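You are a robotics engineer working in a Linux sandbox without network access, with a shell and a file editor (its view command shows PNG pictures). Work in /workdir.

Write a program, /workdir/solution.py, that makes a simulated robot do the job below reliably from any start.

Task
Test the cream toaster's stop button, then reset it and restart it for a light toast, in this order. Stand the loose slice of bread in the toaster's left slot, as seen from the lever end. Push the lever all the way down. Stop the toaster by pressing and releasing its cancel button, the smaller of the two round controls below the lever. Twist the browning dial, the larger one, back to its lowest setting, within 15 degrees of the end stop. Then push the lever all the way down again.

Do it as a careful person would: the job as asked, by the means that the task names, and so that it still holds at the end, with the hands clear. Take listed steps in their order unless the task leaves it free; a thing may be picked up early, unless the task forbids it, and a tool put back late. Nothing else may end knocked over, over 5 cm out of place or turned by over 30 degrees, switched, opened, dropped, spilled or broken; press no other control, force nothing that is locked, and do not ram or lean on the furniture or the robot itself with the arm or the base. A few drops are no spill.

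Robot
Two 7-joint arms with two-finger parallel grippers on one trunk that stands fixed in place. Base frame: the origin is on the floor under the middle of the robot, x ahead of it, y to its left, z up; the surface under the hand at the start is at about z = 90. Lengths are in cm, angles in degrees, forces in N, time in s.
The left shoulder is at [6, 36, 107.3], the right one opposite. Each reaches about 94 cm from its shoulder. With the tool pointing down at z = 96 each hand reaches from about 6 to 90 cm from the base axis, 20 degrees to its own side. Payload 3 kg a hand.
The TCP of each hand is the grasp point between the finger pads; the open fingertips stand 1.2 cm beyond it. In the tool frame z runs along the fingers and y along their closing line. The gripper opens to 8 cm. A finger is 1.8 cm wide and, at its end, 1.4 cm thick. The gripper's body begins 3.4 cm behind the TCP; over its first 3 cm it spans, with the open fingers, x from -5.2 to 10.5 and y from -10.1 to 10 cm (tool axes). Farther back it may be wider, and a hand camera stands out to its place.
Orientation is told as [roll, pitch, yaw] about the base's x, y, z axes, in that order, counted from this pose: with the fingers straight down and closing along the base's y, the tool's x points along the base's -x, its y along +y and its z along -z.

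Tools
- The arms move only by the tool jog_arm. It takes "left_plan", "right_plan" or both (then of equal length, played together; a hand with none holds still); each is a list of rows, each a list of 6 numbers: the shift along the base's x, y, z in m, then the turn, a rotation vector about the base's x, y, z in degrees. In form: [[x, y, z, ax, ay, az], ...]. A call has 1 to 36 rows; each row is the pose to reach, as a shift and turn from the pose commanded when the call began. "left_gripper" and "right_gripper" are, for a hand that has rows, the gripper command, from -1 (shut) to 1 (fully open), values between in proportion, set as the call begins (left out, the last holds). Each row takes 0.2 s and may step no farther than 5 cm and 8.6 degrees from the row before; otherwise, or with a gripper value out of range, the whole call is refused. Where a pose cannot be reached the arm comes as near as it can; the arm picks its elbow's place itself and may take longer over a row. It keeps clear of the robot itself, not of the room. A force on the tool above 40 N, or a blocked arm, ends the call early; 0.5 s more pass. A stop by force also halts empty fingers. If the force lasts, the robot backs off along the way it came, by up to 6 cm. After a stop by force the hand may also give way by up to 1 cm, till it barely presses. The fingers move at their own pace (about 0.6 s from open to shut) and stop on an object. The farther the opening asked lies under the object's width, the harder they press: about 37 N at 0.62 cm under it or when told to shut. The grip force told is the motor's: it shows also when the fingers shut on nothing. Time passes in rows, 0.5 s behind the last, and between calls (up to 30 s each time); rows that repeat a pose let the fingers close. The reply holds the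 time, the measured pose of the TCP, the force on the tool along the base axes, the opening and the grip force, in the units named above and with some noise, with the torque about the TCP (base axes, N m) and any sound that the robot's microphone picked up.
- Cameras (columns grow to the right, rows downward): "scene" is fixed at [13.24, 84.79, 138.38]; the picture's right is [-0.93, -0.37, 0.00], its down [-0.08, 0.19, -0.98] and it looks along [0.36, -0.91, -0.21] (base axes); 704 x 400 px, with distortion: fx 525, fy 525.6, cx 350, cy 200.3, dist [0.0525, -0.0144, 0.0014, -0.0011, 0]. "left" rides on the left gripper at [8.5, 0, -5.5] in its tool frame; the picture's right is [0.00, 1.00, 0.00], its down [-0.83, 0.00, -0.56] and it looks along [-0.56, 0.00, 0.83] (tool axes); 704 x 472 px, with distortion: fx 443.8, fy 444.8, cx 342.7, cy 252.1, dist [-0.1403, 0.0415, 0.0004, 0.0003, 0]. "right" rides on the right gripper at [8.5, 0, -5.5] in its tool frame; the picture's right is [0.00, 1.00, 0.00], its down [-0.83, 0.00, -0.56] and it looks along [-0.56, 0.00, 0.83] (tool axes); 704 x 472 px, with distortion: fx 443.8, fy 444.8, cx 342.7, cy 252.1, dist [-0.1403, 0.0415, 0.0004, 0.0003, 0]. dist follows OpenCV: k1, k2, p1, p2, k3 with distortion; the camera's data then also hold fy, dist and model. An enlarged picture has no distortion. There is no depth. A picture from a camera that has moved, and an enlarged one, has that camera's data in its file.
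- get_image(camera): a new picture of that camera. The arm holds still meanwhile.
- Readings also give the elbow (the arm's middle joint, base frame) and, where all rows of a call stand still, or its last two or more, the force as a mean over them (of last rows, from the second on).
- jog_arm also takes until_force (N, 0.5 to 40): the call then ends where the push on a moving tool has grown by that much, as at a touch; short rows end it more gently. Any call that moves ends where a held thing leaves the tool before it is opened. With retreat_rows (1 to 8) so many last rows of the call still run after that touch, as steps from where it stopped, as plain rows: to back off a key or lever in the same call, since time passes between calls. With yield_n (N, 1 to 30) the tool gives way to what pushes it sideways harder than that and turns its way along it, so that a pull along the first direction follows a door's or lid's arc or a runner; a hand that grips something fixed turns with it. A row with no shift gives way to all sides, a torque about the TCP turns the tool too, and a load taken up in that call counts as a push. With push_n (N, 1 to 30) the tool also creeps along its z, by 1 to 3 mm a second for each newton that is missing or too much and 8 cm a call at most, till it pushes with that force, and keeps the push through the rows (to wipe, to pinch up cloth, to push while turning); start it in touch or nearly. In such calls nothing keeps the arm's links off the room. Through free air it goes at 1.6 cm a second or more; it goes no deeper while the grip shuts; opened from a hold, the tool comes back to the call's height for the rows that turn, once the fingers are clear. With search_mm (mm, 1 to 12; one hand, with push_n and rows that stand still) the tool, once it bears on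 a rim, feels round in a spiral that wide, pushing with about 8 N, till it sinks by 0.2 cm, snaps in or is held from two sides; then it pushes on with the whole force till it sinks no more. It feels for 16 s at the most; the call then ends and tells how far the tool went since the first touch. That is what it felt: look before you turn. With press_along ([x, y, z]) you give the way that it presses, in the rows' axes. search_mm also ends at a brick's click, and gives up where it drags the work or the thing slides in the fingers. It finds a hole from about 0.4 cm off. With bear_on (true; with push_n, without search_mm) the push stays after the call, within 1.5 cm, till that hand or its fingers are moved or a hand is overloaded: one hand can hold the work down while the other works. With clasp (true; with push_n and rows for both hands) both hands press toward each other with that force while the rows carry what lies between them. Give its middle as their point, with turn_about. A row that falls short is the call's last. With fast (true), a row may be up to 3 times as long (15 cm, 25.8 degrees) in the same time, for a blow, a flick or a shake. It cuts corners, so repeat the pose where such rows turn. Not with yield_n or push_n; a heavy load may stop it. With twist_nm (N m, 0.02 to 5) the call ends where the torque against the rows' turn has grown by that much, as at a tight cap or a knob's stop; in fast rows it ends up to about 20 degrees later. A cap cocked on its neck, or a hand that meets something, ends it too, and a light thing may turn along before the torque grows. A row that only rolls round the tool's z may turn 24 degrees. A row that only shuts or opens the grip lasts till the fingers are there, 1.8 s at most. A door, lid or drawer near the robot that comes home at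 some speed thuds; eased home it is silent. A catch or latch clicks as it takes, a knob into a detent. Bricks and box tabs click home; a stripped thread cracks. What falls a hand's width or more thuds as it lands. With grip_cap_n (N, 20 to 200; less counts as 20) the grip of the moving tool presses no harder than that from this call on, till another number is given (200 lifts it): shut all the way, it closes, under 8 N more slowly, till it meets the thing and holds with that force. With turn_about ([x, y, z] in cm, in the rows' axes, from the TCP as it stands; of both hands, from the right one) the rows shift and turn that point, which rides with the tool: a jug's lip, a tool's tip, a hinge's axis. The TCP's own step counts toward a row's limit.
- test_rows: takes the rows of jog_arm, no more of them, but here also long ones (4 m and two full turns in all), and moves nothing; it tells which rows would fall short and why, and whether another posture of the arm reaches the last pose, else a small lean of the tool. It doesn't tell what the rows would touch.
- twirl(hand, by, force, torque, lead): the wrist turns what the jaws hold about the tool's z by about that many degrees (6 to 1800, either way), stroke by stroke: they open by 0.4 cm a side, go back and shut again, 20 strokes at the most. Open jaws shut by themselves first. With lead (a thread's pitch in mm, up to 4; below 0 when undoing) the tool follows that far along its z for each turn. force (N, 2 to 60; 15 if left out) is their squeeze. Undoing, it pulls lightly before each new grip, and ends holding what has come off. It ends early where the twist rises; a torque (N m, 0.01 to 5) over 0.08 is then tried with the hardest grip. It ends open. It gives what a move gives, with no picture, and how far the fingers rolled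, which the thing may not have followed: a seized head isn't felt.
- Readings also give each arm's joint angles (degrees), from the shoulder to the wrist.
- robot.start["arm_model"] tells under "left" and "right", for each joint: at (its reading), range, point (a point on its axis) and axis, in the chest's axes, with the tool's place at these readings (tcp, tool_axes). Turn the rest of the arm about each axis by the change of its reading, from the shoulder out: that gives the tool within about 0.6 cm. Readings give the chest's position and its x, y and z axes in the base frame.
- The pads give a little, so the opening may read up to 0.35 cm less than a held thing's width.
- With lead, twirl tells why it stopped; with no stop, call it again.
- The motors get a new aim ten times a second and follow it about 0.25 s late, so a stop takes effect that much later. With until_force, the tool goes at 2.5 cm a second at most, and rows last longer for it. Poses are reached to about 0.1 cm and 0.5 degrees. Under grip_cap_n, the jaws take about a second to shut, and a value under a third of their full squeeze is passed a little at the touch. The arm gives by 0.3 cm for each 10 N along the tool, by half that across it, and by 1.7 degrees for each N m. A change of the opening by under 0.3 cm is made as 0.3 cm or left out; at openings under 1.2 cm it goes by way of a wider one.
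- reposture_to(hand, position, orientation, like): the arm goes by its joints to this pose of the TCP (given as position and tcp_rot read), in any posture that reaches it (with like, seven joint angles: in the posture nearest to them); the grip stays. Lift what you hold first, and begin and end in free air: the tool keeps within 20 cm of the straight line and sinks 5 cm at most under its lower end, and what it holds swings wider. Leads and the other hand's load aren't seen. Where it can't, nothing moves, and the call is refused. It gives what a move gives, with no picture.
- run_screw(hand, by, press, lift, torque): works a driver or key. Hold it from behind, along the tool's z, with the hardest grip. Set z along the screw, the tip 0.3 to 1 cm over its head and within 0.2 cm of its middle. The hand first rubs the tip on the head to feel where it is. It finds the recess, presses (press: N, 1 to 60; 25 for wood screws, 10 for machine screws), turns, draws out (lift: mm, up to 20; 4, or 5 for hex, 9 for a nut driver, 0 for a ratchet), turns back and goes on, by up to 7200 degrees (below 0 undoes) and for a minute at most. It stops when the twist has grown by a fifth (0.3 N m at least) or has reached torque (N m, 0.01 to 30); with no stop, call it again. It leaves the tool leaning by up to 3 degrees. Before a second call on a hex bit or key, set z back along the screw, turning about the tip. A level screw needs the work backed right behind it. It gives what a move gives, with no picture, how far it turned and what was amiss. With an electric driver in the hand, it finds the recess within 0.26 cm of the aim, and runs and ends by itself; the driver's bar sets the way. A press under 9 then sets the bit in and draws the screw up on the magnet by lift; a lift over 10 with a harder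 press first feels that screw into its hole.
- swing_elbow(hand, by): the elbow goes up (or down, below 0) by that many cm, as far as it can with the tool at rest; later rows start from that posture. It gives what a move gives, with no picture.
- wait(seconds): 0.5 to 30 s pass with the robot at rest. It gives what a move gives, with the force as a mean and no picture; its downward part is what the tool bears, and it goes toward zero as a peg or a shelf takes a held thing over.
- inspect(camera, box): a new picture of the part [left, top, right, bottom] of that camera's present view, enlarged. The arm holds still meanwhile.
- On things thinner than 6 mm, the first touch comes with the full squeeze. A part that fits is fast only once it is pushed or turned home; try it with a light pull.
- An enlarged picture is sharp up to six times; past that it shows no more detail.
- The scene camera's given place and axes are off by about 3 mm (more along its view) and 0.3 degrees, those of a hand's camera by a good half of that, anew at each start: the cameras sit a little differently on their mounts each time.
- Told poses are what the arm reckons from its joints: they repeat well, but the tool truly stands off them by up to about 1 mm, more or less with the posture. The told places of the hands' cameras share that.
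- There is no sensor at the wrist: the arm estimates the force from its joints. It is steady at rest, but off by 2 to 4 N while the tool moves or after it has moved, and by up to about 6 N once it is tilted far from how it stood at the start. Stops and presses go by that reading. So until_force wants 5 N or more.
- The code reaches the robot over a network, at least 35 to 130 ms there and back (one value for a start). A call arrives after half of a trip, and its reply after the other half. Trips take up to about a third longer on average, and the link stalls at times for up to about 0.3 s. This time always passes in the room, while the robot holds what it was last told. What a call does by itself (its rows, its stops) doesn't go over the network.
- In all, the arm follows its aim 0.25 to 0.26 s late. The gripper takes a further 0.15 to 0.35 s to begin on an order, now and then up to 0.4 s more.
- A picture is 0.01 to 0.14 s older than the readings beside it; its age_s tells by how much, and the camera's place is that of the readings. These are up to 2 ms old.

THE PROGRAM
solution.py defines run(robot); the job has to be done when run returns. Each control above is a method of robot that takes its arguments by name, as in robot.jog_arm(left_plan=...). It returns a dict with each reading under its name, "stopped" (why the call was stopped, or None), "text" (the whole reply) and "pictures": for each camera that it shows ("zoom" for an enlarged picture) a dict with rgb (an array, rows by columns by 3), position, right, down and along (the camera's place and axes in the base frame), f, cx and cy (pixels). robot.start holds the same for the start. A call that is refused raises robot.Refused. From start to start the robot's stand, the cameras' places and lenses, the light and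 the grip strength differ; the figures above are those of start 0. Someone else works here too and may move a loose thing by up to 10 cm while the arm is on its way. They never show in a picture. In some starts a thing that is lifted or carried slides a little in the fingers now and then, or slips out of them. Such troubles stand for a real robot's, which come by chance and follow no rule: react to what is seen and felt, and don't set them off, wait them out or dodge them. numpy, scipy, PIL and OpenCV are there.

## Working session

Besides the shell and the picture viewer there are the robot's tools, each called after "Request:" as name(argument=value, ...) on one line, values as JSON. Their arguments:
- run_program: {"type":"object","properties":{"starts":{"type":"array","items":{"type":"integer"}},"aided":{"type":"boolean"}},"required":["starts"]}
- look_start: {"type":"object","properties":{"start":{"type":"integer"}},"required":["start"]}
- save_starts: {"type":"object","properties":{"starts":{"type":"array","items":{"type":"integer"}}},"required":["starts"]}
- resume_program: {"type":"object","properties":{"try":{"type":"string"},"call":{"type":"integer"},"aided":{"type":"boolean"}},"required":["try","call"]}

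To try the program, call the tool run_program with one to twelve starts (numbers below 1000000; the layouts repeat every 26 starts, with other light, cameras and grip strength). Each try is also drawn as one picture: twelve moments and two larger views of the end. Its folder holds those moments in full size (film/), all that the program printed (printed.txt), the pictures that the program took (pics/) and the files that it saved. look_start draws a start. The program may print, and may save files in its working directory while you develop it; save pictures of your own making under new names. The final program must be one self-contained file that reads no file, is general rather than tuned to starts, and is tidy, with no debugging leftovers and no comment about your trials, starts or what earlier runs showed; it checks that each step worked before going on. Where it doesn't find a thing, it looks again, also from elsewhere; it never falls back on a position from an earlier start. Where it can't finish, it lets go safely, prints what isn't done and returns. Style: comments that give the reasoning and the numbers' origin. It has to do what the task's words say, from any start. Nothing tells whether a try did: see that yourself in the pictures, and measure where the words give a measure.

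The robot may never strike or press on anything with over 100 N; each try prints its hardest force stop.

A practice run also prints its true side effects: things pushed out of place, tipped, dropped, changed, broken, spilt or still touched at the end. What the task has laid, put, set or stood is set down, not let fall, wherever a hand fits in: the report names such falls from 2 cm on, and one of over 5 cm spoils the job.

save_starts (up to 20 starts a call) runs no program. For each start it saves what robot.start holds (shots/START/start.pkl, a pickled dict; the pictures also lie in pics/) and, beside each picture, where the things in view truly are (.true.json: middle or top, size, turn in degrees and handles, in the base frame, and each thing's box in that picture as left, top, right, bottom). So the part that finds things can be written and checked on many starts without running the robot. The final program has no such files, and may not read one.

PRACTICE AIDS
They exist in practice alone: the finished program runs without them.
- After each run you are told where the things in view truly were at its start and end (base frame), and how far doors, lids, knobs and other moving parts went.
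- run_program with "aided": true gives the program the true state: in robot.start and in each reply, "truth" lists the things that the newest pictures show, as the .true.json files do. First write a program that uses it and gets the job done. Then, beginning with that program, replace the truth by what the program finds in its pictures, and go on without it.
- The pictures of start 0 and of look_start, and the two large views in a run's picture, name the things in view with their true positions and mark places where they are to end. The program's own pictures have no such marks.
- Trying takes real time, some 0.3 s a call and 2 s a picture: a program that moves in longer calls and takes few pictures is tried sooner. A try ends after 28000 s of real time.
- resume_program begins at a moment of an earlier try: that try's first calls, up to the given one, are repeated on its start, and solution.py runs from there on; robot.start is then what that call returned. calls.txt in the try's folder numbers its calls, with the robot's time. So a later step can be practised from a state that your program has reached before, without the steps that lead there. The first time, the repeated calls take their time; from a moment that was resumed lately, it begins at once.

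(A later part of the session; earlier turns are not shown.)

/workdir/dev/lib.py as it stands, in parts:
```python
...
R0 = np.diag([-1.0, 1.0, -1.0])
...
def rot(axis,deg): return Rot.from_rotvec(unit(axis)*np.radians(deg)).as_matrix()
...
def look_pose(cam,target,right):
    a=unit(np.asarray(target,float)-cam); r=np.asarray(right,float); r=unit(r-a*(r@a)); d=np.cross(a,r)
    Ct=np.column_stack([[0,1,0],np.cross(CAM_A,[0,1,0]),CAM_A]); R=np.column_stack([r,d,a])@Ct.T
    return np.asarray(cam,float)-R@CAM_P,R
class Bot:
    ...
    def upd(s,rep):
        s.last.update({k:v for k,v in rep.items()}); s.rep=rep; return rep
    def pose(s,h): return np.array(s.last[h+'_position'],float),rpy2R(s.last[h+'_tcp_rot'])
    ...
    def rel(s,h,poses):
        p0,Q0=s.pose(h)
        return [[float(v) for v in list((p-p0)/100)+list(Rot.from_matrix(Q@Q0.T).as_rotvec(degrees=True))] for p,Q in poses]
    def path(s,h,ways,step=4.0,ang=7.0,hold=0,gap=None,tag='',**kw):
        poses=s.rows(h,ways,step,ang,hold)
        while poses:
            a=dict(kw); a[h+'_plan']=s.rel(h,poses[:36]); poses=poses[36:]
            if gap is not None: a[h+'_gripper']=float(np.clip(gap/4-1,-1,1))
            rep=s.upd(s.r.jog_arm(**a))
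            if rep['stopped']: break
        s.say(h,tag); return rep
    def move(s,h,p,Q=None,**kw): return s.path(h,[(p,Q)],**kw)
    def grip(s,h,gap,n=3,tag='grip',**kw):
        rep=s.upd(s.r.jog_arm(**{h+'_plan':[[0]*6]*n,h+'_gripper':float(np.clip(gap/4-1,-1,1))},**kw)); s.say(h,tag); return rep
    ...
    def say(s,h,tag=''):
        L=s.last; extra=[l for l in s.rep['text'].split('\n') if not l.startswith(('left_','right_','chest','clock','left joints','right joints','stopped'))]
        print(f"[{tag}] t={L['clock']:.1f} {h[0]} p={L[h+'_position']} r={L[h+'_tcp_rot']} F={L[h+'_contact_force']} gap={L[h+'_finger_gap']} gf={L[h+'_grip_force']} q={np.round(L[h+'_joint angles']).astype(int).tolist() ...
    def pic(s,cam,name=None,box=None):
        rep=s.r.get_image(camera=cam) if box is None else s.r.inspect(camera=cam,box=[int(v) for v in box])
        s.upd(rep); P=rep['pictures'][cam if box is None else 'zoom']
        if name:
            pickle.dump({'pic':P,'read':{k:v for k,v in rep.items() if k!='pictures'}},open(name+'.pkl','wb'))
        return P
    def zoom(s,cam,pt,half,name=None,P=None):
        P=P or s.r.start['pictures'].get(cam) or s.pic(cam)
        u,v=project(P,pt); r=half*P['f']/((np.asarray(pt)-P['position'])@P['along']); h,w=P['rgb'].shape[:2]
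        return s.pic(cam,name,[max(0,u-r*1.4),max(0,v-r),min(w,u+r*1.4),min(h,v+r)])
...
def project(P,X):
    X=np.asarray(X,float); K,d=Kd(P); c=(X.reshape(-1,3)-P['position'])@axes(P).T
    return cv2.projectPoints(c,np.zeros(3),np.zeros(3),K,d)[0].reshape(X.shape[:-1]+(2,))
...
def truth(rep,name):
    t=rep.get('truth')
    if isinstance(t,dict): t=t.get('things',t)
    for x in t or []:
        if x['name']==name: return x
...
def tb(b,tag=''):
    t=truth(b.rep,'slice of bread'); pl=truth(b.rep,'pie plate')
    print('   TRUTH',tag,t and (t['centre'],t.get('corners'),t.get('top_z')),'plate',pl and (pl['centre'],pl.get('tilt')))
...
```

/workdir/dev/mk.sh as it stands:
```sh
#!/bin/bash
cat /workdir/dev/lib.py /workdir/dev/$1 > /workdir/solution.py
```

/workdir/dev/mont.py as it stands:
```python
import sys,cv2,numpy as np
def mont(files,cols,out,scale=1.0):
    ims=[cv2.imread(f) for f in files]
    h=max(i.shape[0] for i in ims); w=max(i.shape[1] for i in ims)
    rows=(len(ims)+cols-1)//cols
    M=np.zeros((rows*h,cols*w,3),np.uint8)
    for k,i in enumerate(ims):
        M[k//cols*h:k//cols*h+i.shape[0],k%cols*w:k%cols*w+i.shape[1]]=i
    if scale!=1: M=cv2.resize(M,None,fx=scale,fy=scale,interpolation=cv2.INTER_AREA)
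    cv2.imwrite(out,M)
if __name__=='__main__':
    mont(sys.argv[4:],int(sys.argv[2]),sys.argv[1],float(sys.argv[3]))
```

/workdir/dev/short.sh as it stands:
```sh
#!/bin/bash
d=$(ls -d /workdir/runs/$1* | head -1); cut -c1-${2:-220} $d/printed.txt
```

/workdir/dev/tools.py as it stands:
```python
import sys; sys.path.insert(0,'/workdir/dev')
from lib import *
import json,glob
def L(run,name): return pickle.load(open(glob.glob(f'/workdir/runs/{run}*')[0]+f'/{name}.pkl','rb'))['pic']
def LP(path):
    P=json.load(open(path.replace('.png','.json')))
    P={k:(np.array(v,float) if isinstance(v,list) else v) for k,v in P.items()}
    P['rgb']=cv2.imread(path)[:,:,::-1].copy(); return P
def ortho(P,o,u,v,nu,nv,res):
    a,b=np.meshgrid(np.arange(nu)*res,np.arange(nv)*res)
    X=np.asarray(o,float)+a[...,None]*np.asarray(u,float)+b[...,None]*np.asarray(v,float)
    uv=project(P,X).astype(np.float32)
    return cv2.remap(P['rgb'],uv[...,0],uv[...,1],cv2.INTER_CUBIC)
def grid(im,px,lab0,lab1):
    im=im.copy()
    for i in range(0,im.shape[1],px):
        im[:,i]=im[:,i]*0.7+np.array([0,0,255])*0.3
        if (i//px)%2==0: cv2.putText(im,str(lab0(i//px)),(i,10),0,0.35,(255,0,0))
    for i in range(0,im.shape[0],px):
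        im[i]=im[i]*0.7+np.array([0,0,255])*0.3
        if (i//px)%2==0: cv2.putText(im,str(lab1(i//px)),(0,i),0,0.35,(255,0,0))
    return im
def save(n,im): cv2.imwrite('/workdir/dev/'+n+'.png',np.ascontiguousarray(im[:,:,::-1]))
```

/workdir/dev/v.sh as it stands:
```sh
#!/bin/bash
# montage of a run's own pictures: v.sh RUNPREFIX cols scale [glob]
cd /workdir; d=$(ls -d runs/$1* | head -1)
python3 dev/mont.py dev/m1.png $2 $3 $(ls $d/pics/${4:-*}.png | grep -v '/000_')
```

Request:
resume_program(try="runs/008_start1", call=26, aided=true)

```text
start 1: the program ran to its end; ended at 54 s after 22 calls; force stops 0; side effects: toaster lever was not taken as far as it goes; picture: runs/010_start1/film.png
truly, at the start (base frame, cm): slice of bread middle [57.9, -30.0, 91.7]; toaster lever middle [83.1, -5.0, 102.6], slid to -0.0 (shut 0.0, open 7.6); toaster cancel button middle [72.5, -2.0, 93.8], slid to -0.0 (shut 0.0, open 0.2); toaster browning dial middle [72.2, -8.0, 93.8], turned to 100.0 degrees (shut 0.0, open 250.0); pie plate middle [58.0, -30.0, 91.2], turned -90.0 degrees; kernel cup middle [56.4, 20.2, 93.0], turned -120.0 degrees; bag of bread middle [87.7, -45.2, 96.3], turned -80.0 degrees
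truly, at the end (base frame, cm): slice of bread middle [58.3, -26.7, 92.1]; left toaster slot top [86.2, -2.2, 102.0], turned 0.0 degrees; toaster lever middle [83.1, -5.0, 102.6], slid to -0.0 (shut 0.0, open 7.6); toaster cancel button middle [72.5, -2.0, 93.8], slid to -0.0 (shut 0.0, open 0.2); toaster browning dial middle [72.2, -8.0, 93.8], turned to 100.0 degrees (shut 0.0, open 250.0); toaster middle [86.2, -5.0, 99.5], turned -90.0 degrees; toaster plug middle [105.8, -20.0, 107.0], turned -90.0 degrees; toaster cord middle [103.1, -15.9, 93.7]; kernel cup middle [56.4, 20.2, 93.0], turned -120.0 degrees; corn popper plug middle [105.8, 31.0, 106.0], turned -90.0 degrees; popper switch middle [84.8, 39.3, 95.0], slid to -0.0 (shut 0.0, open 0.2); pie plate middle [58.0, -30.0, 91.2], turned -90.0 degrees
truly, parts that move: toaster lever slides from 0 (shut) to 76 (open) mm: -0 at the start, -0 to -0 on the way, -0 at the end; toaster cancel button slides from 0 (shut) to 2 (open) mm: -0 at the start, -0 to -0 on the way, -0 at the end; toaster browning dial turns from 0 (shut) to 250 (open) degrees: 100 at the start, 100 to 100 on the way, 100 at the end; pan cupboard drawer slides from 0 (shut) to 374 (open) mm: 0 at the start, 0 to 0 on the way, 0 at the end; popper switch slides from 0 (shut) to 2 (open) mm: -0 at the start, -0 to -0 on the way, -0 at the end
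0 r p=[58.67, -34.02, 107.45] r=[-0.3, -34.8, 0.3] F=[0.3, -1.2, 1.1] gap=0.8 gf=0.1 q=[-8, -14, 11, 148, 3, 12, 0]  
   TRUTH  ([58.3, -26.7, 92.1], [[63.3, -31.3, 91.5], [62.2, -21.3, 93.3], [52.4, -23.2, 92.9], [53.6, -31.6, 91.9]], 94.1) plate ([58.0, -30.0, 91.2], 0)
[over] t=44.1 r p=[83.49, -2.19, 119.26] r=[0.1, -35.9, -0.1] F=[0.8, -0.7, 0.7] gap=0.8 gf=0.1 q=[14, 44, 24, 49, -38, 59, 38]  
   TRUTH  ([58.3, -26.7, 92.1], [[63.3, -31.3, 91.5], [62.6, -21.6, 93.0], [52.4, -23.2, 92.9], [53.5, -31.6, 91.9]], 94.2) plate None
[down] t=46.1 r p=[83.7, -2.3, 116.05] r=[0.1, -32.5, -0.1] F=[1.8, -0.7, 0.6] gap=0.8 gf=0.1 q=[14, 47, 24, 49, -37, 60, 37]  
   TRUTH  ([58.3, -26.7, 92.1], [[63.3, -31.3, 91.5], [62.6, -21.6, 93.0], [52.4, -23.2, 92.9], [53.5, -31.6, 91.9]], 94.2) plate None
[down] t=47.7 r p=[83.89, -2.33, 113.4] r=[-0.3, -27.8, 0.1] F=[1.3, -0.6, 0.6] gap=0.8 gf=0.0 q=[15, 52, 24, 41, -35, 66, 34]  
   TRUTH  ([58.3, -26.7, 92.1], [[63.3, -31.3, 91.5], [62.6, -21.6, 93.0], [52.4, -23.2, 92.9], [53.5, -31.6, 91.9]], 94.2) plate ([58.0, -30.0, 91.2], 0)
[down] t=48.9 r p=[83.73, -2.2, 112.16] r=[0.0, -25.9, 0.0] F=[0.9, -1.4, 1.0] gap=0.8 gf=0.0 q=[16, 53, 25, 40, -34, 67, 34]  
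   TRUTH  ([58.3, -26.7, 92.1], [[63.3, -31.3, 91.5], [62.6, -21.6, 93.0], [52.4, -23.2, 92.9], [53.5, -31.6, 91.9]], 94.2) plate ([58.0, -30.0, 91.2], 0)
[down] t=49.9 r p=[83.79, -2.22, 110.98] r=[0.0, -25.9, 0.0] F=[1.4, -0.6, 1.0] gap=0.8 gf=0.1 q=[15, 52, 25, 43, -34, 65, 35]  
   TRUTH  ([58.3, -26.7, 92.1], [[63.3, -31.3, 91.5], [62.6, -21.6, 93.0], [52.4, -23.2, 92.9], [53.5, -31.6, 91.9]], 94.2) plate ([58.0, -30.0, 91.2], 0)
[down] t=50.7 r p=[83.87, -2.29, 110.57] r=[0.0, -25.9, 0.0] F=[1.1, -1.0, 1.5] gap=0.8 gf=0.1 q=[15, 52, 25, 44, -34, 65, 35]  
   TRUTH  ([58.3, -26.7, 92.1], [[63.3, -31.3, 91.5], [62.6, -21.6, 93.0], [52.4, -23.2, 92.9], [53.5, -31.6, 91.9]], 94.2) plate ([58.0, -30.0, 91.2], 0)
[grip] t=52.3 r p=[83.86, -2.29, 110.57] r=[0.0, -25.9, 0.0] F=[1.2, -1.0, 1.5] gap=3.5 gf=0.1 q=[15, 52, 25, 44, -34, 65, 35]  
   TRUTH  ([58.3, -26.7, 92.1], [[63.3, -31.3, 91.5], [62.6, -21.6, 93.0], [52.4, -23.2, 92.9], [53.5, -31.6, 91.9]], 94.2) plate ([58.0, -30.0, 91.2], 0)
[] t=53.7 r p=[79.01, -2.3, 116.99] r=[0.3, -30.5, -0.3] F=[1.7, -0.7, 1.3] gap=3.5 gf=0.1 q=[10, 35, 26, 66, -34, 57, 41]  
   TRUTH  ([58.3, -26.7, 92.1], [[63.3, -31.3, 91.5], [62.6, -21.6, 93.0], [52.4, -23.2, 92.9], [53.5, -31.6, 91.9]], 94.2) plate ([58.0, -30.0, 91.2], 0)
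```

```bash
cd /workdir; cat runs/010*/calls.txt | sed -n 10,32p | tr '\n' ';'; ls runs/010*/film runs/010*/pics | tr '\n' ' '; dev/short.sh 010 | head -3
```

```text
10 18.2 s jog_arm;11 18.2 s inspect;12 20.0 s jog_arm;13 20.0 s inspect;14 21.4 s jog_arm;15 21.4 s inspect;16 22.6 s jog_arm;17 22.6 s inspect;18 28.6 s jog_arm;19 28.6 s inspect;20 30.1 s jog_arm;21 30.2 s inspect;22 31.7 s jog_arm;23 31.8 s inspect;24 35.3 s jog_arm;25 35.4 s inspect;26 35.4 s inspect;27 37.8 s jog_arm;28 37.8 s get_image;29 40.0 s jog_arm;30 44.1 s jog_arm;31 44.2 s inspect;32 44.2 s get_image;runs/010_start1/film: 00_35s.png 01_35s.png 02_44s.png 03_44s.png 04_44s.png 05_44s.png 06_50s.png 07_50s.png 08_50s.png 09_50s.png 10_54s.png 11_54s.png  runs/010_start1/pics: 033_zoom.json 033_zoom.png 035_left.json 035_left.png 039_zoom.json 039_zoom.png 040_right.json 040_right.png 042_zoom.json 042_zoom.png 044_zoom.json 044_zoom.png 046_zoom.json 046_zoom.png 049_zoom.json 049_zoom.png 051_zoom.json 051_zoom.png 052_right.json 052_right.png 054_zoom.json 054_zoom.png 056_zoom.json 056_zoom.png 057_zoom.json 057_zoom.png [] t=37.8 l p=[71.53, 13.55, 127.17] r=[1.1, -27.7, -57.2] F=[0.2, 1.4, -1.1] gap=8.02 gf=0.0 q=[17, 12, -3, 81, 20, 66, -47]  
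[grip] t=40.0 r p=[58.67, -34.02, 107.45] r=[-0.3, -34.8, 0.3] F=[0.3, -1.2, 1.1] gap=0.8 gf=0.1 q=[-8, -14, 11, 148, 3, 12, 0]  
   TRUTH  ([58.3, -26.7, 92.1], [[63.3, -31.3, 91.5], [62.2, -21.3, 93.3], [52.4, -23.2, 92.9], [53.6, -31.6, 91.9]], 94.1) plate ([58.0, -30.0, 91.2], 0)
```

```bash
cd /workdir; cat > dev/e8.py <<'E'
def run(robot):
    b=Bot(robot); fx,fy=72.8,-5.0; Z=np.array([0,0,1.]); n=np.array([0.07,1,0]); G=0.8
    def tilt(phi): return rot([0,1,0],-phi)@R0
    b.grip('right',G,n=6); PL=b.pic('left')
    p,Q=b.pose('right')
    b.path('right',[(p+Z*4+n*2,Q),(p+Z*12+n*4,tilt(35))],step=1,ang=4); b.zoom('left',[58,-34,104],8,P=PL); tb(b)
    b.upd(robot.wait(seconds=8)); b.say('right'); b.zoom('left',[58,-34,104],8,P=PL); tb(b)
    b.move('left',*look_pose([66,22,128],[83,-3,112],[1,0.6,0])); PL=b.pic('left')
    def snap(): b.zoom('left',[82,-3,112],11,P=PL); tb(b)
    b.path('right',[([62,-25,121],tilt(36)),([83.5,fy+2.75,119.3],tilt(36))],step=3,tag='over'); snap(); b.pic('right')
    for z,phi in[(116,32),(112.5,26),(111.3,26),(110.6,26)]:
        b.move('right',[83.8,fy+2.75,z],tilt(phi),step=1,until_force=6,tag='down'); snap()
    b.grip('right',3.5); snap()
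    b.move('right',[79,fy+2.75,117],tilt(30))
    b.zoom('left',[84,-3,111],5,P=PL); tb(b)
E
dev/mk.sh e8.py
```

```text
(no output)
```

Request:
resume_program(try="runs/008_start1", call=17, aided=true)

```text
start 1: the program ran to its end; ended at 54 s after 23 calls; force stops 0; side effects: toaster lever was not taken as far as it goes; picture: runs/011_start1/film.png
truly, at the start (base frame, cm): slice of bread middle [57.9, -30.0, 91.7]; toaster lever middle [83.1, -5.0, 102.6], slid to -0.0 (shut 0.0, open 7.6); toaster cancel button middle [72.5, -2.0, 93.8], slid to -0.0 (shut 0.0, open 0.2); toaster browning dial middle [72.2, -8.0, 93.8], turned to 100.0 degrees (shut 0.0, open 250.0); pie plate middle [58.0, -30.0, 91.2], turned -90.0 degrees; kernel cup middle [56.4, 20.2, 93.0], turned -120.0 degrees; bag of bread middle [87.7, -45.2, 96.3], turned -80.0 degrees
truly, at the end (base frame, cm): slice of bread middle [83.3, -1.6, 107.9]; toaster lever middle [83.1, -5.0, 102.6], slid to -0.0 (shut 0.0, open 7.6); toaster cancel button middle [72.5, -2.0, 93.8], slid to -0.0 (shut 0.0, open 0.2); toaster browning dial middle [72.2, -8.0, 93.8], turned to 100.0 degrees (shut 0.0, open 250.0); toaster middle [86.2, -5.0, 99.5], turned -90.0 degrees; toaster plug middle [105.8, -20.0, 107.0], turned -90.0 degrees; toaster cord middle [103.1, -15.9, 93.7]; kernel cup middle [56.4, 20.2, 93.0], turned -120.0 degrees; corn popper plug middle [105.8, 31.0, 106.0], turned -90.0 degrees; popper switch middle [84.8, 39.3, 95.0], slid to -0.0 (shut 0.0, open 0.2); pie plate middle [58.0, -30.0, 91.2], turned -90.0 degrees
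truly, parts that move: toaster lever slides from 0 (shut) to 76 (open) mm: -0 at the start, -0 to -0 on the way, -0 at the end; toaster cancel button slides from 0 (shut) to 2 (open) mm: -0 at the start, -0 to -0 on the way, -0 at the end; toaster browning dial turns from 0 (shut) to 250 (open) degrees: 100 at the start, 100 to 100 on the way, 100 at the end; pan cupboard drawer slides from 0 (shut) to 374 (open) mm: 0 at the start, 0 to 0 on the way, 0 at the end; popper hood turns from 0 (shut) to 105 (open) degrees: -0 at the start, -0 to -0 on the way, -0 at the end; popper switch slides from 0 (shut) to 2 (open) mm: -0 at the start, -0 to -0 on the way, -0 at the end
.8, -33.9, 101.5], [65.6, -32.9, 101.5], [53.3, -34.3, 104.3], [53.5, -35.5, 104.4]], 108.9) plate ([58.0, -30.0, 91.2], 0)
[] t=38.2 r p=[58.66, -34.02, 107.41] r=[-0.1, -34.8, 0.0] F=[1.0, -3.0, -0.6] gap=0.76 gf=0.1 q=[-8, -14, 10, 148, 3, 12, 0]  
   TRUTH  ([59.6, -34.0, 102.5], [[65.7, -33.9, 101.5], [65.6, -32.9, 101.4], [53.3, -34.0, 104.3], [53.4, -35.2, 104.3]], 108.9) plate ([58.0, -30.0, 91.2], 0)
[] t=40.5 l p=[71.57, 13.66, 127.14] r=[1.2, -28.0, -57.1] F=[0.4, 0.8, -0.8] gap=8.02 gf=0.1 q=[17, 12, -3, 81, 20, 66, -47]  
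[over] t=44.5 r p=[83.46, -2.31, 119.38] r=[-0.1, -36.0, 0.2] F=[1.0, -0.8, 0.3] gap=0.76 gf=0.5 q=[14, 44, 24, 49, -38, 60, 38]  
   TRUTH  ([84.1, -2.9, 114.5], [[89.7, -2.9, 110.8], [89.8, -1.3, 113.6], [77.9, -2.7, 116.8], [79.6, -5.6, 110.3]], 120.6) plate None
[down] t=46.5 r p=[83.77, -2.17, 115.95] r=[-0.2, -32.0, 0.3] F=[1.8, -1.8, 0.9] gap=0.76 gf=0.7 q=[14, 48, 24, 47, -36, 62, 36]  
   TRUTH  ([84.0, -1.6, 111.6], [[89.7, -0.5, 110.8], [78.3, 0.0, 112.9], [79.8, -4.7, 110.0], [89.1, -2.4, 107.3]], 117.0) plate None
[down] t=48.5 r p=[83.84, -2.25, 112.49] r=[0.2, -26.1, -0.2] F=[0.8, -0.9, 1.1] gap=0.76 gf=0.1 q=[16, 54, 25, 39, -34, 68, 34]  
   TRUTH  ([83.3, -1.8, 108.7], [[88.8, -0.8, 108.1], [78.0, 0.0, 111.1], [78.2, -3.4, 109.2], [88.9, -2.0, 109.8]], 113.8) plate ([58.0, -30.0, 91.2], 0)
[down] t=49.7 r p=[83.79, -2.25, 111.36] r=[-0.2, -25.8, -0.1] F=[0.9, -1.5, 0.8] gap=0.76 gf=0.3 q=[15, 53, 24, 41, -34, 67, 35]  
   TRUTH  ([83.2, -1.8, 108.0], [[88.7, -0.8, 108.1], [78.2, 0.0, 110.9], [78.3, -3.4, 109.2], [88.4, -2.4, 110.8]], 113.4) plate ([58.0, -30.0, 91.2], 0)
[down] t=50.6 r p=[83.76, -2.23, 110.61] r=[0.2, -26.2, -0.2] F=[1.2, -1.6, 1.4] gap=0.76 gf=0.3 q=[14, 52, 25, 45, -34, 64, 36]  
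   TRUTH  ([83.2, -1.8, 107.6], [[88.7, -0.7, 107.7], [78.3, 0.0, 110.7], [78.4, -3.4, 109.1], [88.3, -2.4, 110.4]], 113.1) plate ([58.0, -30.0, 91.2], 0)
[grip] t=52.2 r p=[83.79, -2.3, 110.59] r=[0.2, -26.1, 0.2] F=[1.3, -1.9, 1.0] gap=3.46 gf=0.0 q=[14, 52, 25, 46, -34, 64, 35]  
   TRUTH  ([83.2, -1.6, 107.8], [[89.0, -0.8, 108.6], [78.5, 0.5, 111.4], [77.7, -2.5, 109.1], [88.7, -2.2, 110.6]], 113.1) plate ([58.0, -30.0, 91.2], 0)
[] t=53.5 r p=[79.07, -2.25, 116.96] r=[-0.2, -30.0, -0.2] F=[1.6, -0.6, 1.4] gap=3.46 gf=0.0 q=[11, 35, 25, 65, -34, 58, 41]  
   TRUTH  ([83.3, -1.6, 107.9], [[89.0, -0.8, 108.6], [78.8, 0.7, 112.2], [77.7, -2.6, 109.1], [89.0, -1.8, 108.5]], 113.2) plate ([58.0, -30.0, 91.2], 0)
```

```bash
cd /workdir; python3 dev/mont.py dev/m1.png 3 0.7 $(ls runs/011*/pics/*{zoom,right}.png | sort| tail -10); dev/short.sh 011 190| head -8
```

```text
[grip] t=25.0 r p=[58.27, -38.01, 95.42] r=[42.3, -0.1, -39.2] F=[1.0, -0.6, 1.3] gap=0.84 gf=0.3 q=[4, 2, -12, 139, 73, 38, -29]  
[] t=29.6 r p=[58.62, -34.08, 107.44] r=[-0.2, -34.8, 0.1] F=[1.3, -3.2, -0.4] gap=0.76 gf=0.3 q=[-8, -15, 10, 148, 3, 12, 0]  
   TRUTH  ([59.6, -34.1, 102.5], [[65.8, -33.9, 101.5], [65.6, -32.9, 101.5], [53.3, -34.3, 104.3], [53.5, -35.5, 104.4]], 108.9) plate ([58.0, -30.0, 91.2], 0)
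[] t=38.2 r p=[58.66, -34.02, 107.41] r=[-0.1, -34.8, 0.0] F=[1.0, -3.0, -0.6] gap=0.76 gf=0.1 q=[-8, -14, 10, 148, 3, 12, 0]  
   TRUTH  ([59.6, -34.0, 102.5], [[65.7, -33.9, 101.5], [65.6, -32.9, 101.4], [53.3, -34.0, 104.3], [53.4, -35.2, 104.3]], 108.9) plate ([58.0, -30.0, 91.2], 0)
[] t=40.5 l p=[71.57, 13.66, 127.14] r=[1.2, -28.0, -57.1] F=[0.4, 0.8, -0.8] gap=8.02 gf=0.1 q=[17, 12, -3, 81, 20, 66, -47]  
[over] t=44.5 r p=[83.46, -2.31, 119.38] r=[-0.1, -36.0, 0.2] F=[1.0, -0.8, 0.3] gap=0.76 gf=0.5 q=[14, 44, 24, 49, -38, 60, 38]  
   TRUTH  ([84.1, -2.9, 114.5], [[89.7, -2.9, 110.8], [89.8, -1.3, 113.6], [77.9, -2.7, 116.8], [79.6, -5.6, 110.3]], 120.6) plate None
```

View /workdir/dev/m1.png

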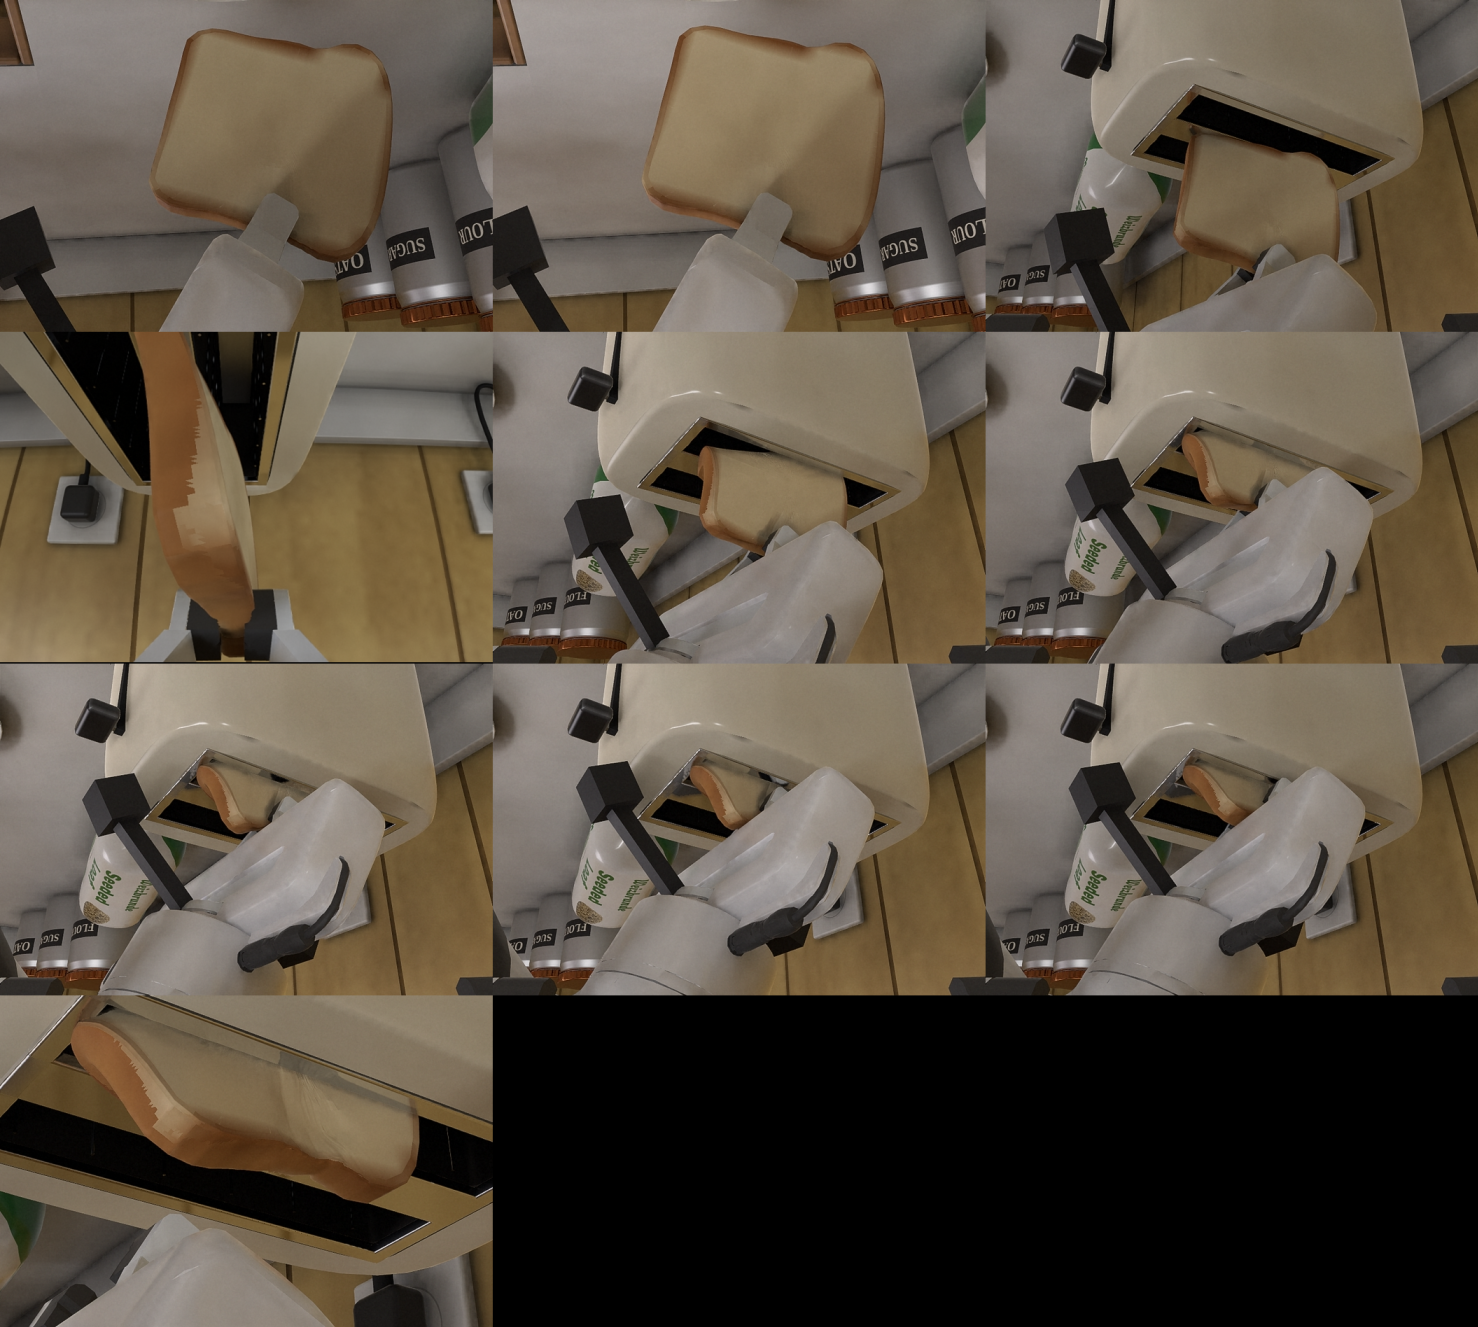

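```bash
cd /workdir; tail -1 runs/009*/calls.txt; cat > dev/e9.py <<'E'
def run(robot):
    b=Bot(robot); fx,fy=72.8,-5.0; Z=np.array([0,0,1.]); X=np.array([1.,0,0]); h='right'
    def tilt(phi): return rot([0,1,0],-phi)@R0
    def tr():
        print('   ',[(n[8:],truth(b.rep,n)['now']) for n in('toaster lever','toaster cancel button','toaster browning dial') if truth(b.rep,n)], truth(b.rep,'toaster') and truth(b.rep,'toaster')['centre'])
    b.move('left',*look_pose([62,22,106],[72,-5,97],[1,0.3,0])); PL=b.pic('left')
    def snap(): b.zoom('left',[70,-5,97],8,P=PL); tr()
    Q=tilt(45); g=3.0
    btn=np.array([fx-0.5,fy+3,93.9]); tip=Q@[-0.8,-(g/2+0.7),1.1]
    b.move(h,btn-tip-X*3+Z*1,Q,gap=g); b.move(h,btn-tip-X*1,Q,step=1); snap(); b.pic(h)
    b.move(h,btn-tip+X*0.6,Q,step=0.15,until_force=12,tag='press'); snap()
    b.move(h,btn-tip-X*3,Q,step=1,tag='back'); snap()
    dial=np.array([fx,fy-3,93.8]); pad=tilt(42)@[0,0,0.3]
    def at(psi,out):
        T=rot(X,psi); return dial+T@(-X*out-pad),T@tilt(42)
    b.move(h,*at(20,4.5),gap=4.2,tag='pre')
    for k in range(3):
        b.move(h,*at(20,1.4),step=0.6,until_force=7,tag='in'); snap()
        b.grip(h,0,grip_cap_n=20,n=6); 
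        r=b.path(h,[at(a,1.4) for a in np.linspace(16,-20,10)],twist_nm=0.3,tag='turn'); print(r['right_moment']); snap()
        b.grip(h,4.2)
        b.path(h,[at(a,1.6) for a in np.linspace(-16,20,7)],tag='return')
    b.move(h,*at(0,6)); snap(); b.pic(h)
E
dev/mk.sh e9.py
```

```text
64 71.9 s inspect
```

Request:
resume_program(try="runs/009_start1", call=64, aided=true)

```text
start 1: the program ran to its end; ended at 117 s after 35 calls; force stops 0; side effects: none; picture: runs/012_start1/film.png
truly, at the start (base frame, cm): slice of bread middle [57.9, -30.0, 91.7]; toaster lever middle [83.1, -5.0, 102.6], slid to -0.0 (shut 0.0, open 7.6); toaster cancel button middle [72.5, -2.0, 93.8], slid to -0.0 (shut 0.0, open 0.2); toaster browning dial middle [72.2, -8.0, 93.8], turned to 100.0 degrees (shut 0.0, open 250.0); pie plate middle [58.0, -30.0, 91.2], turned -90.0 degrees; kernel cup middle [56.4, 20.2, 93.0], turned -120.0 degrees; bag of bread middle [87.7, -45.2, 96.3], turned -80.0 degrees
truly, at the end (base frame, cm): slice of bread middle [60.0, -19.3, 91.7]; toaster lever middle [83.1, -5.0, 102.6], slid to -0.0 (shut 0.0, open 7.6); toaster cancel button middle [72.5, -2.0, 93.8], slid to -0.0 (shut 0.0, open 0.2); toaster browning dial middle [72.1, -8.0, 93.8], turned to 0.0 degrees (shut 0.0, open 250.0); kernel cup middle [56.4, 20.2, 93.0], turned -120.0 degrees; pan cupboard drawer middle [64.4, -10.2, 74.7], slid to 0.0 (shut 0.0, open 37.4); toaster middle [86.2, -5.0, 99.5], turned -90.0 degrees; pie plate middle [58.0, -30.0, 91.2], turned -90.0 degrees; popcorn bowl middle [68.0, 45.0, 95.0], turned -90.0 degrees; toaster cord middle [103.1, -15.9, 93.7]; corn popper middle [87.3, 45.0, 102.6], turned -90.0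 degrees; toaster plug middle [105.8, -20.0, 107.0], turned -90.0 degrees; corn popper plug middle [105.8, 31.0, 106.0], turned -90.0 degrees; bag of bread middle [87.7, -45.2, 96.3], turned -80.0 degrees
truly, parts that move: toaster lever slides from 0 (shut) to 76 (open) mm: -0 at the start, -0 to 75.4 on the way, -0 at the end; toaster cancel button slides from 0 (shut) to 2 (open) mm: -0 at the start, -0 to 2 on the way, -0 at the end; toaster browning dial turns from 0 (shut) to 250 (open) degrees: 100 at the start, -0 to 100.1 on the way, 0 at the end; pan cupboard drawer slides from 0 (shut) to 374 (open) mm: 0 at the start, 0 to 0 on the way, 0 at the end
-7.92, 94.06] r=[-26.3, -38.8, 17.5] F=[1.5, -2.9, 0.5] gap=2.32 gf=17.3 q=[-8, 36, 41, 104, -90, 50, 80]  
[0.18, 0.09, 0.14]
    [('lever', -0.0), ('cancel button', -0.0), ('browning dial', 59.6)] [86.2, -5.0, 99.5]
[grip] t=92.0 r p=[71.17, -7.92, 94.06] r=[-26.2, -38.8, 17.5] F=[1.6, -2.3, -0.3] gap=4.22 gf=0.1 q=[-8, 36, 41, 104, -90, 50, 80]  
[return] t=94.0 r p=[71.02, -8.11, 93.95] r=[26.0, -38.9, -17.2] F=[0.8, -3.1, 0.1] gap=4.22 gf=0.1 q=[-22, 40, 45, 106, -106, 15, 112]  
[in] t=94.9 r p=[71.22, -8.04, 94.02] r=[26.4, -39.0, -17.4] F=[1.0, -1.7, 0.5] gap=4.22 gf=0.0 q=[-22, 40, 45, 106, -107, 15, 112]  
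    [('lever', -0.0), ('cancel button', -0.0), ('browning dial', 59.6)] [86.2, -5.0, 99.5]
[grip] t=97.9 r p=[71.23, -8.09, 94.01] r=[26.3, -39.1, -17.4] F=[1.3, -2.1, 0.4] gap=2.36 gf=16.8 q=[-22, 40, 45, 106, -107, 15, 112]  
[turn] t=100.4 r p=[71.22, -7.94, 93.99] r=[-26.2, -38.5, 17.1] F=[3.0, -4.8, 0.4] gap=2.36 gf=16.4 q=[-8, 36, 42, 104, -90, 50, 80]  heard: click
[0.31, 0.04, 0.24]
    [('lever', -0.0), ('cancel button', -0.0), ('browning dial', 19.0)] [86.2, -5.0, 99.5]
[grip] t=102.0 r p=[71.14, -7.85, 94.02] r=[-26.1, -38.6, 17.1] F=[2.1, -3.6, 0.1] gap=4.26 gf=0.0 q=[-8, 36, 42, 104, -90, 50, 80]  
[return] t=104.0 r p=[70.96, -8.09, 93.99] r=[26.3, -38.8, -17.2] F=[1.1, -0.7, -0.2] gap=4.26 gf=0.0 q=[-21, 39, 44, 106, -106, 14, 112]  
[in] t=104.7 r p=[71.27, -8.04, 93.98] r=[25.9, -39.2, -17.0] F=[1.0, -1.8, -0.4] gap=4.26 gf=0.0 q=[-21, 40, 43, 106, -106, 15, 112]  
    [('lever', -0.0), ('cancel button', -0.0), ('browning dial', 18.9)] [86.2, -5.0, 99.5]
[grip] t=108.7 r p=[71.26, -8.04, 93.97] r=[25.8, -39.1, -16.9] F=[-0.1, -2.2, -0.2] gap=2.36 gf=16.9 q=[-21, 40, 43, 106, -106, 15, 112]  
[turn] t=111.3 r p=[71.21, -7.84, 94.27] r=[-25.8, -39.6, 16.7] F=[3.5, 0.2, -0.4] gap=2.32 gf=15.9 q=[-7, 36, 41, 104, -90, 49, 81]  heard: click
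[0.25, 0.03, 0.01]
    [('lever', -0.0), ('cancel button', -0.0), ('browning dial', -0.0)] [86.2, -5.0, 99.5]
[grip] t=113.6 r p=[71.19, -7.96, 94.04] r=[-26.2, -39.0, 17.0] F=[1.7, -1.9, -0.7] gap=4.22 gf=0.1 q=[-7, 36, 40, 104, -90, 50, 81]  
[return] t=115.6 r p=[71.0, -8.05, 94.0] r=[26.6, -39.0, -17.1] F=[0.8, -1.7, 1.5] gap=4.22 gf=0.1 q=[-21, 40, 44, 106, -107, 14, 113]  
[] t=116.9 r p=[66.63, -8.01, 94.04] r=[-0.2, -42.3, -0.2] F=[1.6, -2.1, 0.5] gap=4.22 gf=0.0 q=[-16, 29, 43, 116, -95, 30, 100]  
    [('lever', -0.0), ('cancel button', -0.0), ('browning dial', 0.0)] [86.2, -5.0, 99.5]
```

```bash
cd /workdir; python3 dev/mont.py dev/m1.png 3 0.7 $(ls runs/012*/pics/*{zoom,right}.png | sort| tail -12); dev/short.sh 012 230| head -16
```

```text
[] t=73.7 l p=[65.49, 12.5, 107.08] r=[1.8, -38.1, -70.9] F=[0.3, 0.5, 0.1] gap=8.02 gf=0.1 q=[15, 7, 2, 117, 48, 40, -86]  
[] t=74.9 r p=[68.0, 0.2, 95.13] r=[0.4, -44.9, -0.5] F=[0.7, -1.1, 0.5] gap=3.0 gf=0.0 q=[15, 29, 17, 106, -84, 27, 100]  
[] t=76.0 r p=[69.91, 0.19, 94.09] r=[-0.1, -45.2, 0.0] F=[0.7, -2.3, 1.4] gap=3.0 gf=0.0 q=[15, 33, 16, 102, -84, 27, 98]  
    [('lever', 7.54), ('cancel button', -0.0), ('browning dial', 100.0)] [86.2, -5.0, 99.5]
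[press] t=78.9 r p=[71.1, 0.43, 94.06] r=[0.0, -44.9, 0.1] F=[-10.0, -1.7, 0.1] gap=3.0 gf=0.1 q=[15, 34, 16, 99, -82, 27, 96]  heard: pop, click
    [('lever', -0.0), ('cancel button', 0.2), ('browning dial', 100.0)] [86.2, -5.0, 99.5]
[back] t=80.3 r p=[68.41, 0.0, 94.14] r=[0.0, -44.9, 0.1] F=[1.5, -2.3, 0.3] gap=3.0 gf=0.1 q=[16, 30, 16, 105, -85, 26, 100]  
    [('lever', -0.0), ('cancel button', -0.0), ('browning dial', 100.0)] [86.2, -5.0, 99.5]
[pre] t=82.4 r p=[68.16, -8.08, 93.99] r=[25.8, -39.1, -17.1] F=[1.3, -1.5, 0.4] gap=4.22 gf=0.1 q=[-25, 37, 48, 112, -111, 17, 118]  
[in] t=84.9 r p=[71.2, -8.17, 94.03] r=[26.6, -38.8, -17.6] F=[0.7, -1.6, 0.4] gap=4.22 gf=0.0 q=[-23, 41, 46, 106, -107, 16, 112]  
    [('lever', -0.0), ('cancel button', -0.0), ('browning dial', 100.0)] [86.2, -5.0, 99.5]
[grip] t=87.9 r p=[71.19, -8.15, 94.04] r=[26.6, -38.8, -17.6] F=[0.7, -1.5, 0.5] gap=2.32 gf=17.7 q=[-23, 41, 46, 106, -107, 16, 112]  
[turn] t=90.4 r p=[71.17, -7.92, 94.06] r=[-26.3, -38.8, 17.5] F=[1.5, -2.9, 0.5] gap=2.32 gf=17.3 q=[-8, 36, 41, 104, -90, 50, 80]  
[0.18, 0.09, 0.14]
    [('lever', -0.0), ('cancel button', -0.0), ('browning dial', 59.6)] [86.2, -5.0, 99.5]
[grip] t=92.0 r p=[71.17, -7.92, 94.06] r=[-26.2, -38.8, 17.5] F=[1.6, -2.3, -0.3] gap=4.22 gf=0.1 q=[-8, 36, 41, 104, -90, 50, 80]  
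```

View /workdir/dev/m1.png

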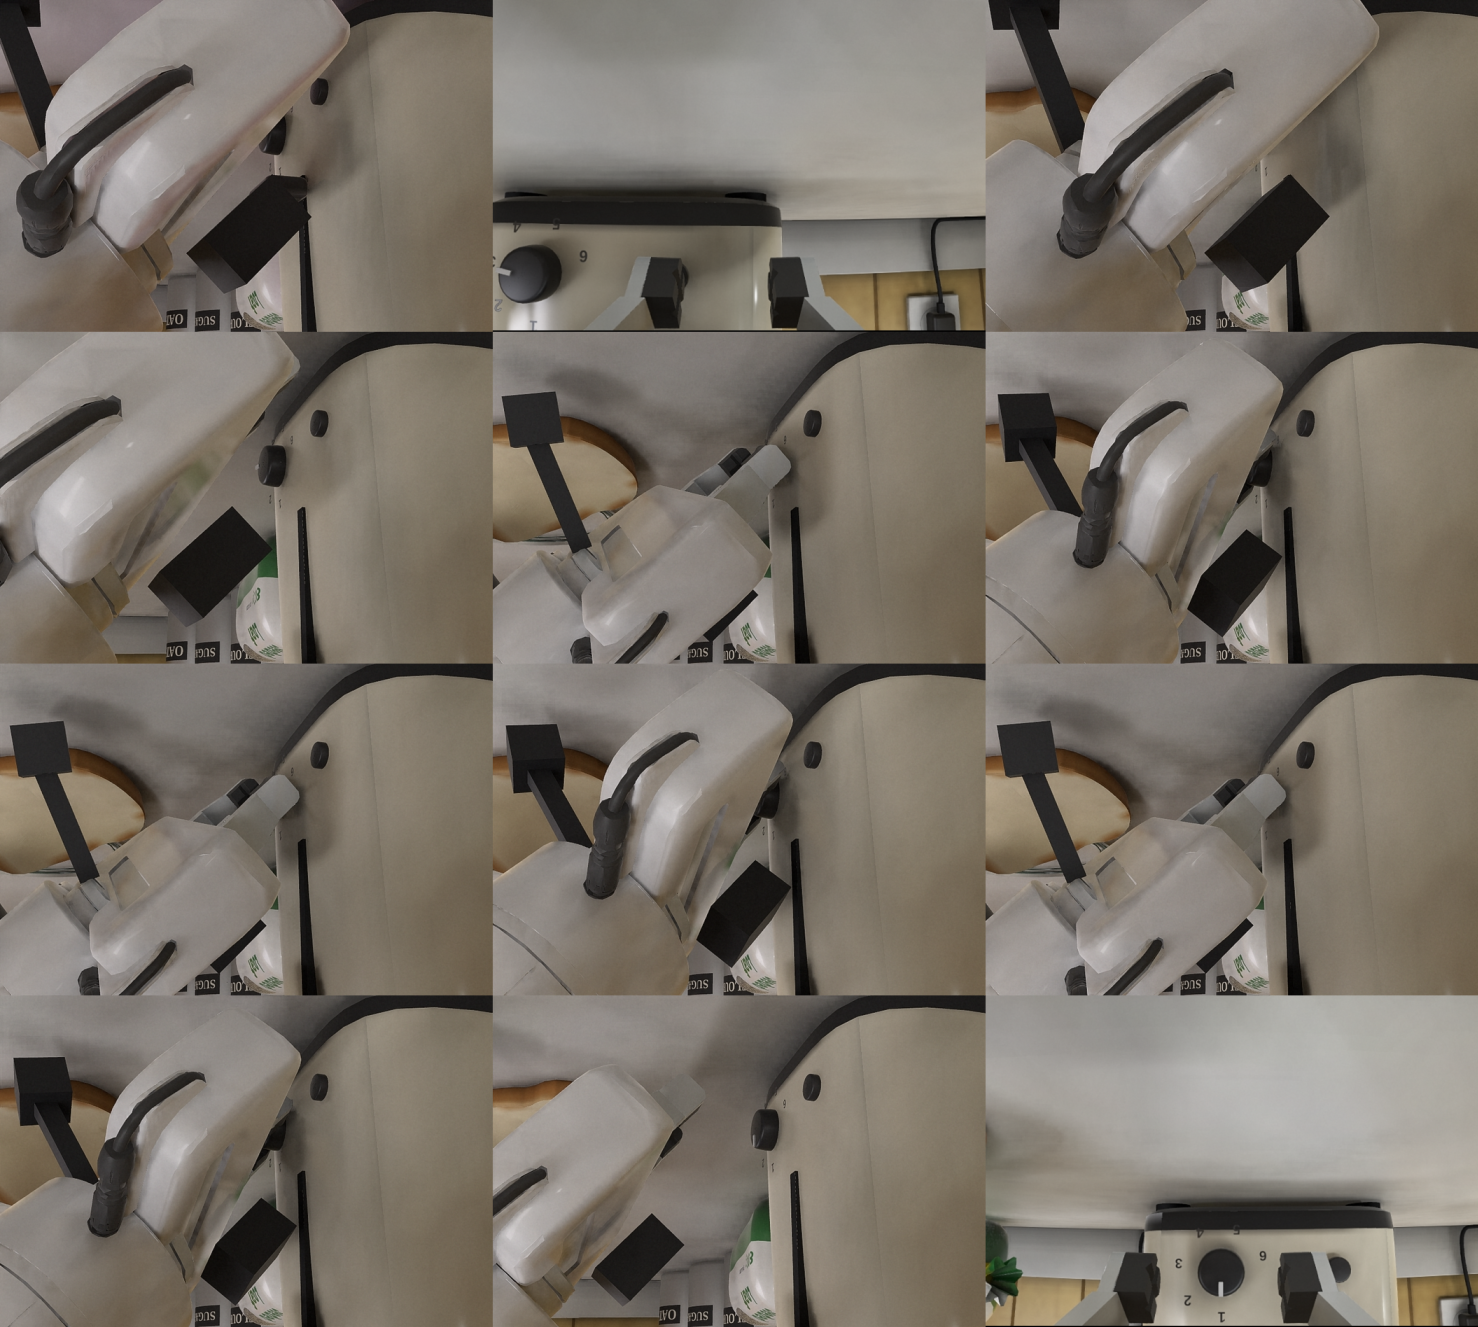

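```bash
cd /workdir
python3 - <<'E'
import sys; sys.path.insert(0,'/workdir/dev')
from tools import *
ref=cv2.cvtColor(LP('shots/5/pics/000_right.png')['rgb'],cv2.COLOR_RGB2GRAY).astype(np.float32)
out=[]
for s in range(40):
    g=cv2.cvtColor(LP(f'shots/{s}/pics/000_right.png')['rgb'],cv2.COLOR_RGB2GRAY).astype(np.float32)
    r=[]
    for (x0,x1) in((70,150),(530,610)):
        T=ref[405:455,x0:x1]; m=cv2.matchTemplate(g[375:472,x0-25:x1+25],T,cv2.TM_CCOEFF_NORMED); _,v,_,l=cv2.minMaxLoc(m); r+=[l[0]-25,l[1]-30]
    out.append(r)
out=np.array(out); print(out.T); print(out.std(0))
rows=[]
for s in range(0,40,2):
    P=LP(f'shots/{s}/pics/000_right.png'); th={t['name']:t for c in('right','left','scene') for t in json.load(open(f'shots/{s}/pics/000_{c}.true.json'))['things']}
    c=np.array(th['slice of bread']['centre']); l=np.array(th['toaster lever']['handles'][0])
    def col(X):
        u,v=np.clip(project(P,X).astype(int),3,[700,468]); return P['rgb'][v-2:v+3,u-2:u+3].reshape(-1,3).mean(0)
    w=col(c+[4,12,-1.7]); print(s,w.round(),(col(c+[0,0,.5])/w).round(2),(col(l+[1.6,-3.5,-6])/w).round(2))
E
```

```text
[[  2  -3   3  14  -5   0  -5   5  -1  11  -2  -3   0  -8 -19  14   1  -6  -8   1   4 -10  -7  -2  -2   4  -4  -7   7   1   3   2   0  -6  -5   0   4 -12  -8
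  -19]
 [  1  -1  -1   2   4   0   9   7   4   5  -4  -3   0   6  17  -5   1  11  14   9   5   6  13  -5   8   8   9   6  14   3   1  -3   8   9   5   9   6  17   8
   17]
 [-12 -22  -7   2  -2   0   2   3   6  -4 -13   1   1  -6   9 -14   3  -3  -1   3  -6   2   7  -4  -1   7  -3  -2   6   0 -14 -12   2   8   3   1  11  16  -5
    3]
 [  1  -2  -2   1   3   0   8   5   3   3  -3  -2   0   5  17  -7  -1   9  14   6   3   5  11  -6   7   7   9   7  12   2   0  -4   5  10   3   8   4  15   8
   17]]
[7.08 5.92 7.52 5.86]
0 [151. 144. 136.] [1.18 1.11 0.96] [1.14 1.11 1.05]
2 [154. 151. 143.] [1.19 1.12 0.98] [1.16 1.13 1.06]
4 [144. 139. 133.] [1.17 1.11 0.96] [0.36 0.37 0.38]
6 [162. 156. 146.] [1.19 1.12 0.97] [1.12 1.09 1.03]
8 [158. 155. 147.] [1.2  1.15 1.  ] [1.16 1.14 1.08]
10 [181. 180. 174.] [1.18 1.11 0.96] [1.12 1.09 1.02]
12 [164. 160. 151.] [1.19 1.12 0.97] [1.13 1.11 1.04]
14 [175. 164. 153.] [1.17 1.1  0.95] [1.12 1.09 1.03]
16 [154. 149. 140.] [1.21 1.15 0.99] [1.12 1.1  1.02]
18 [164. 159. 153.] [1.2  1.13 0.97] [1.11 1.09 1.02]
20 [187. 177. 169.] [1.15 1.09 0.94] [1.17 1.15 1.07]
22 [146. 143. 138.] [1.24 1.17 1.01] [1.13 1.11 1.04]
24 [153. 147. 140.] [1.18 1.12 0.97] [1.08 1.06 0.99]
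26 [154. 150. 142.] [1.19 1.12 0.98] [1.18 1.15 1.09]
28 [161. 153. 141.] [1.16 1.09 0.95] [1.1  1.07 1.01]
30 [194. 184. 172.] [1.13 1.07 0.92] [1.1  1.08 1.01]
32 [156. 154. 146.] [1.17 1.11 0.95] [1.17 1.14 1.08]
34 [180. 177. 169.] [1.19 1.12 0.97] [1.1  1.08 1.01]
36 [155. 144. 129.] [1.21 1.15 0.99] [1.14 1.13 1.06]
38 [141. 141. 134.] [1.16 1.08 0.94] [1.17 1.14 1.07]
```

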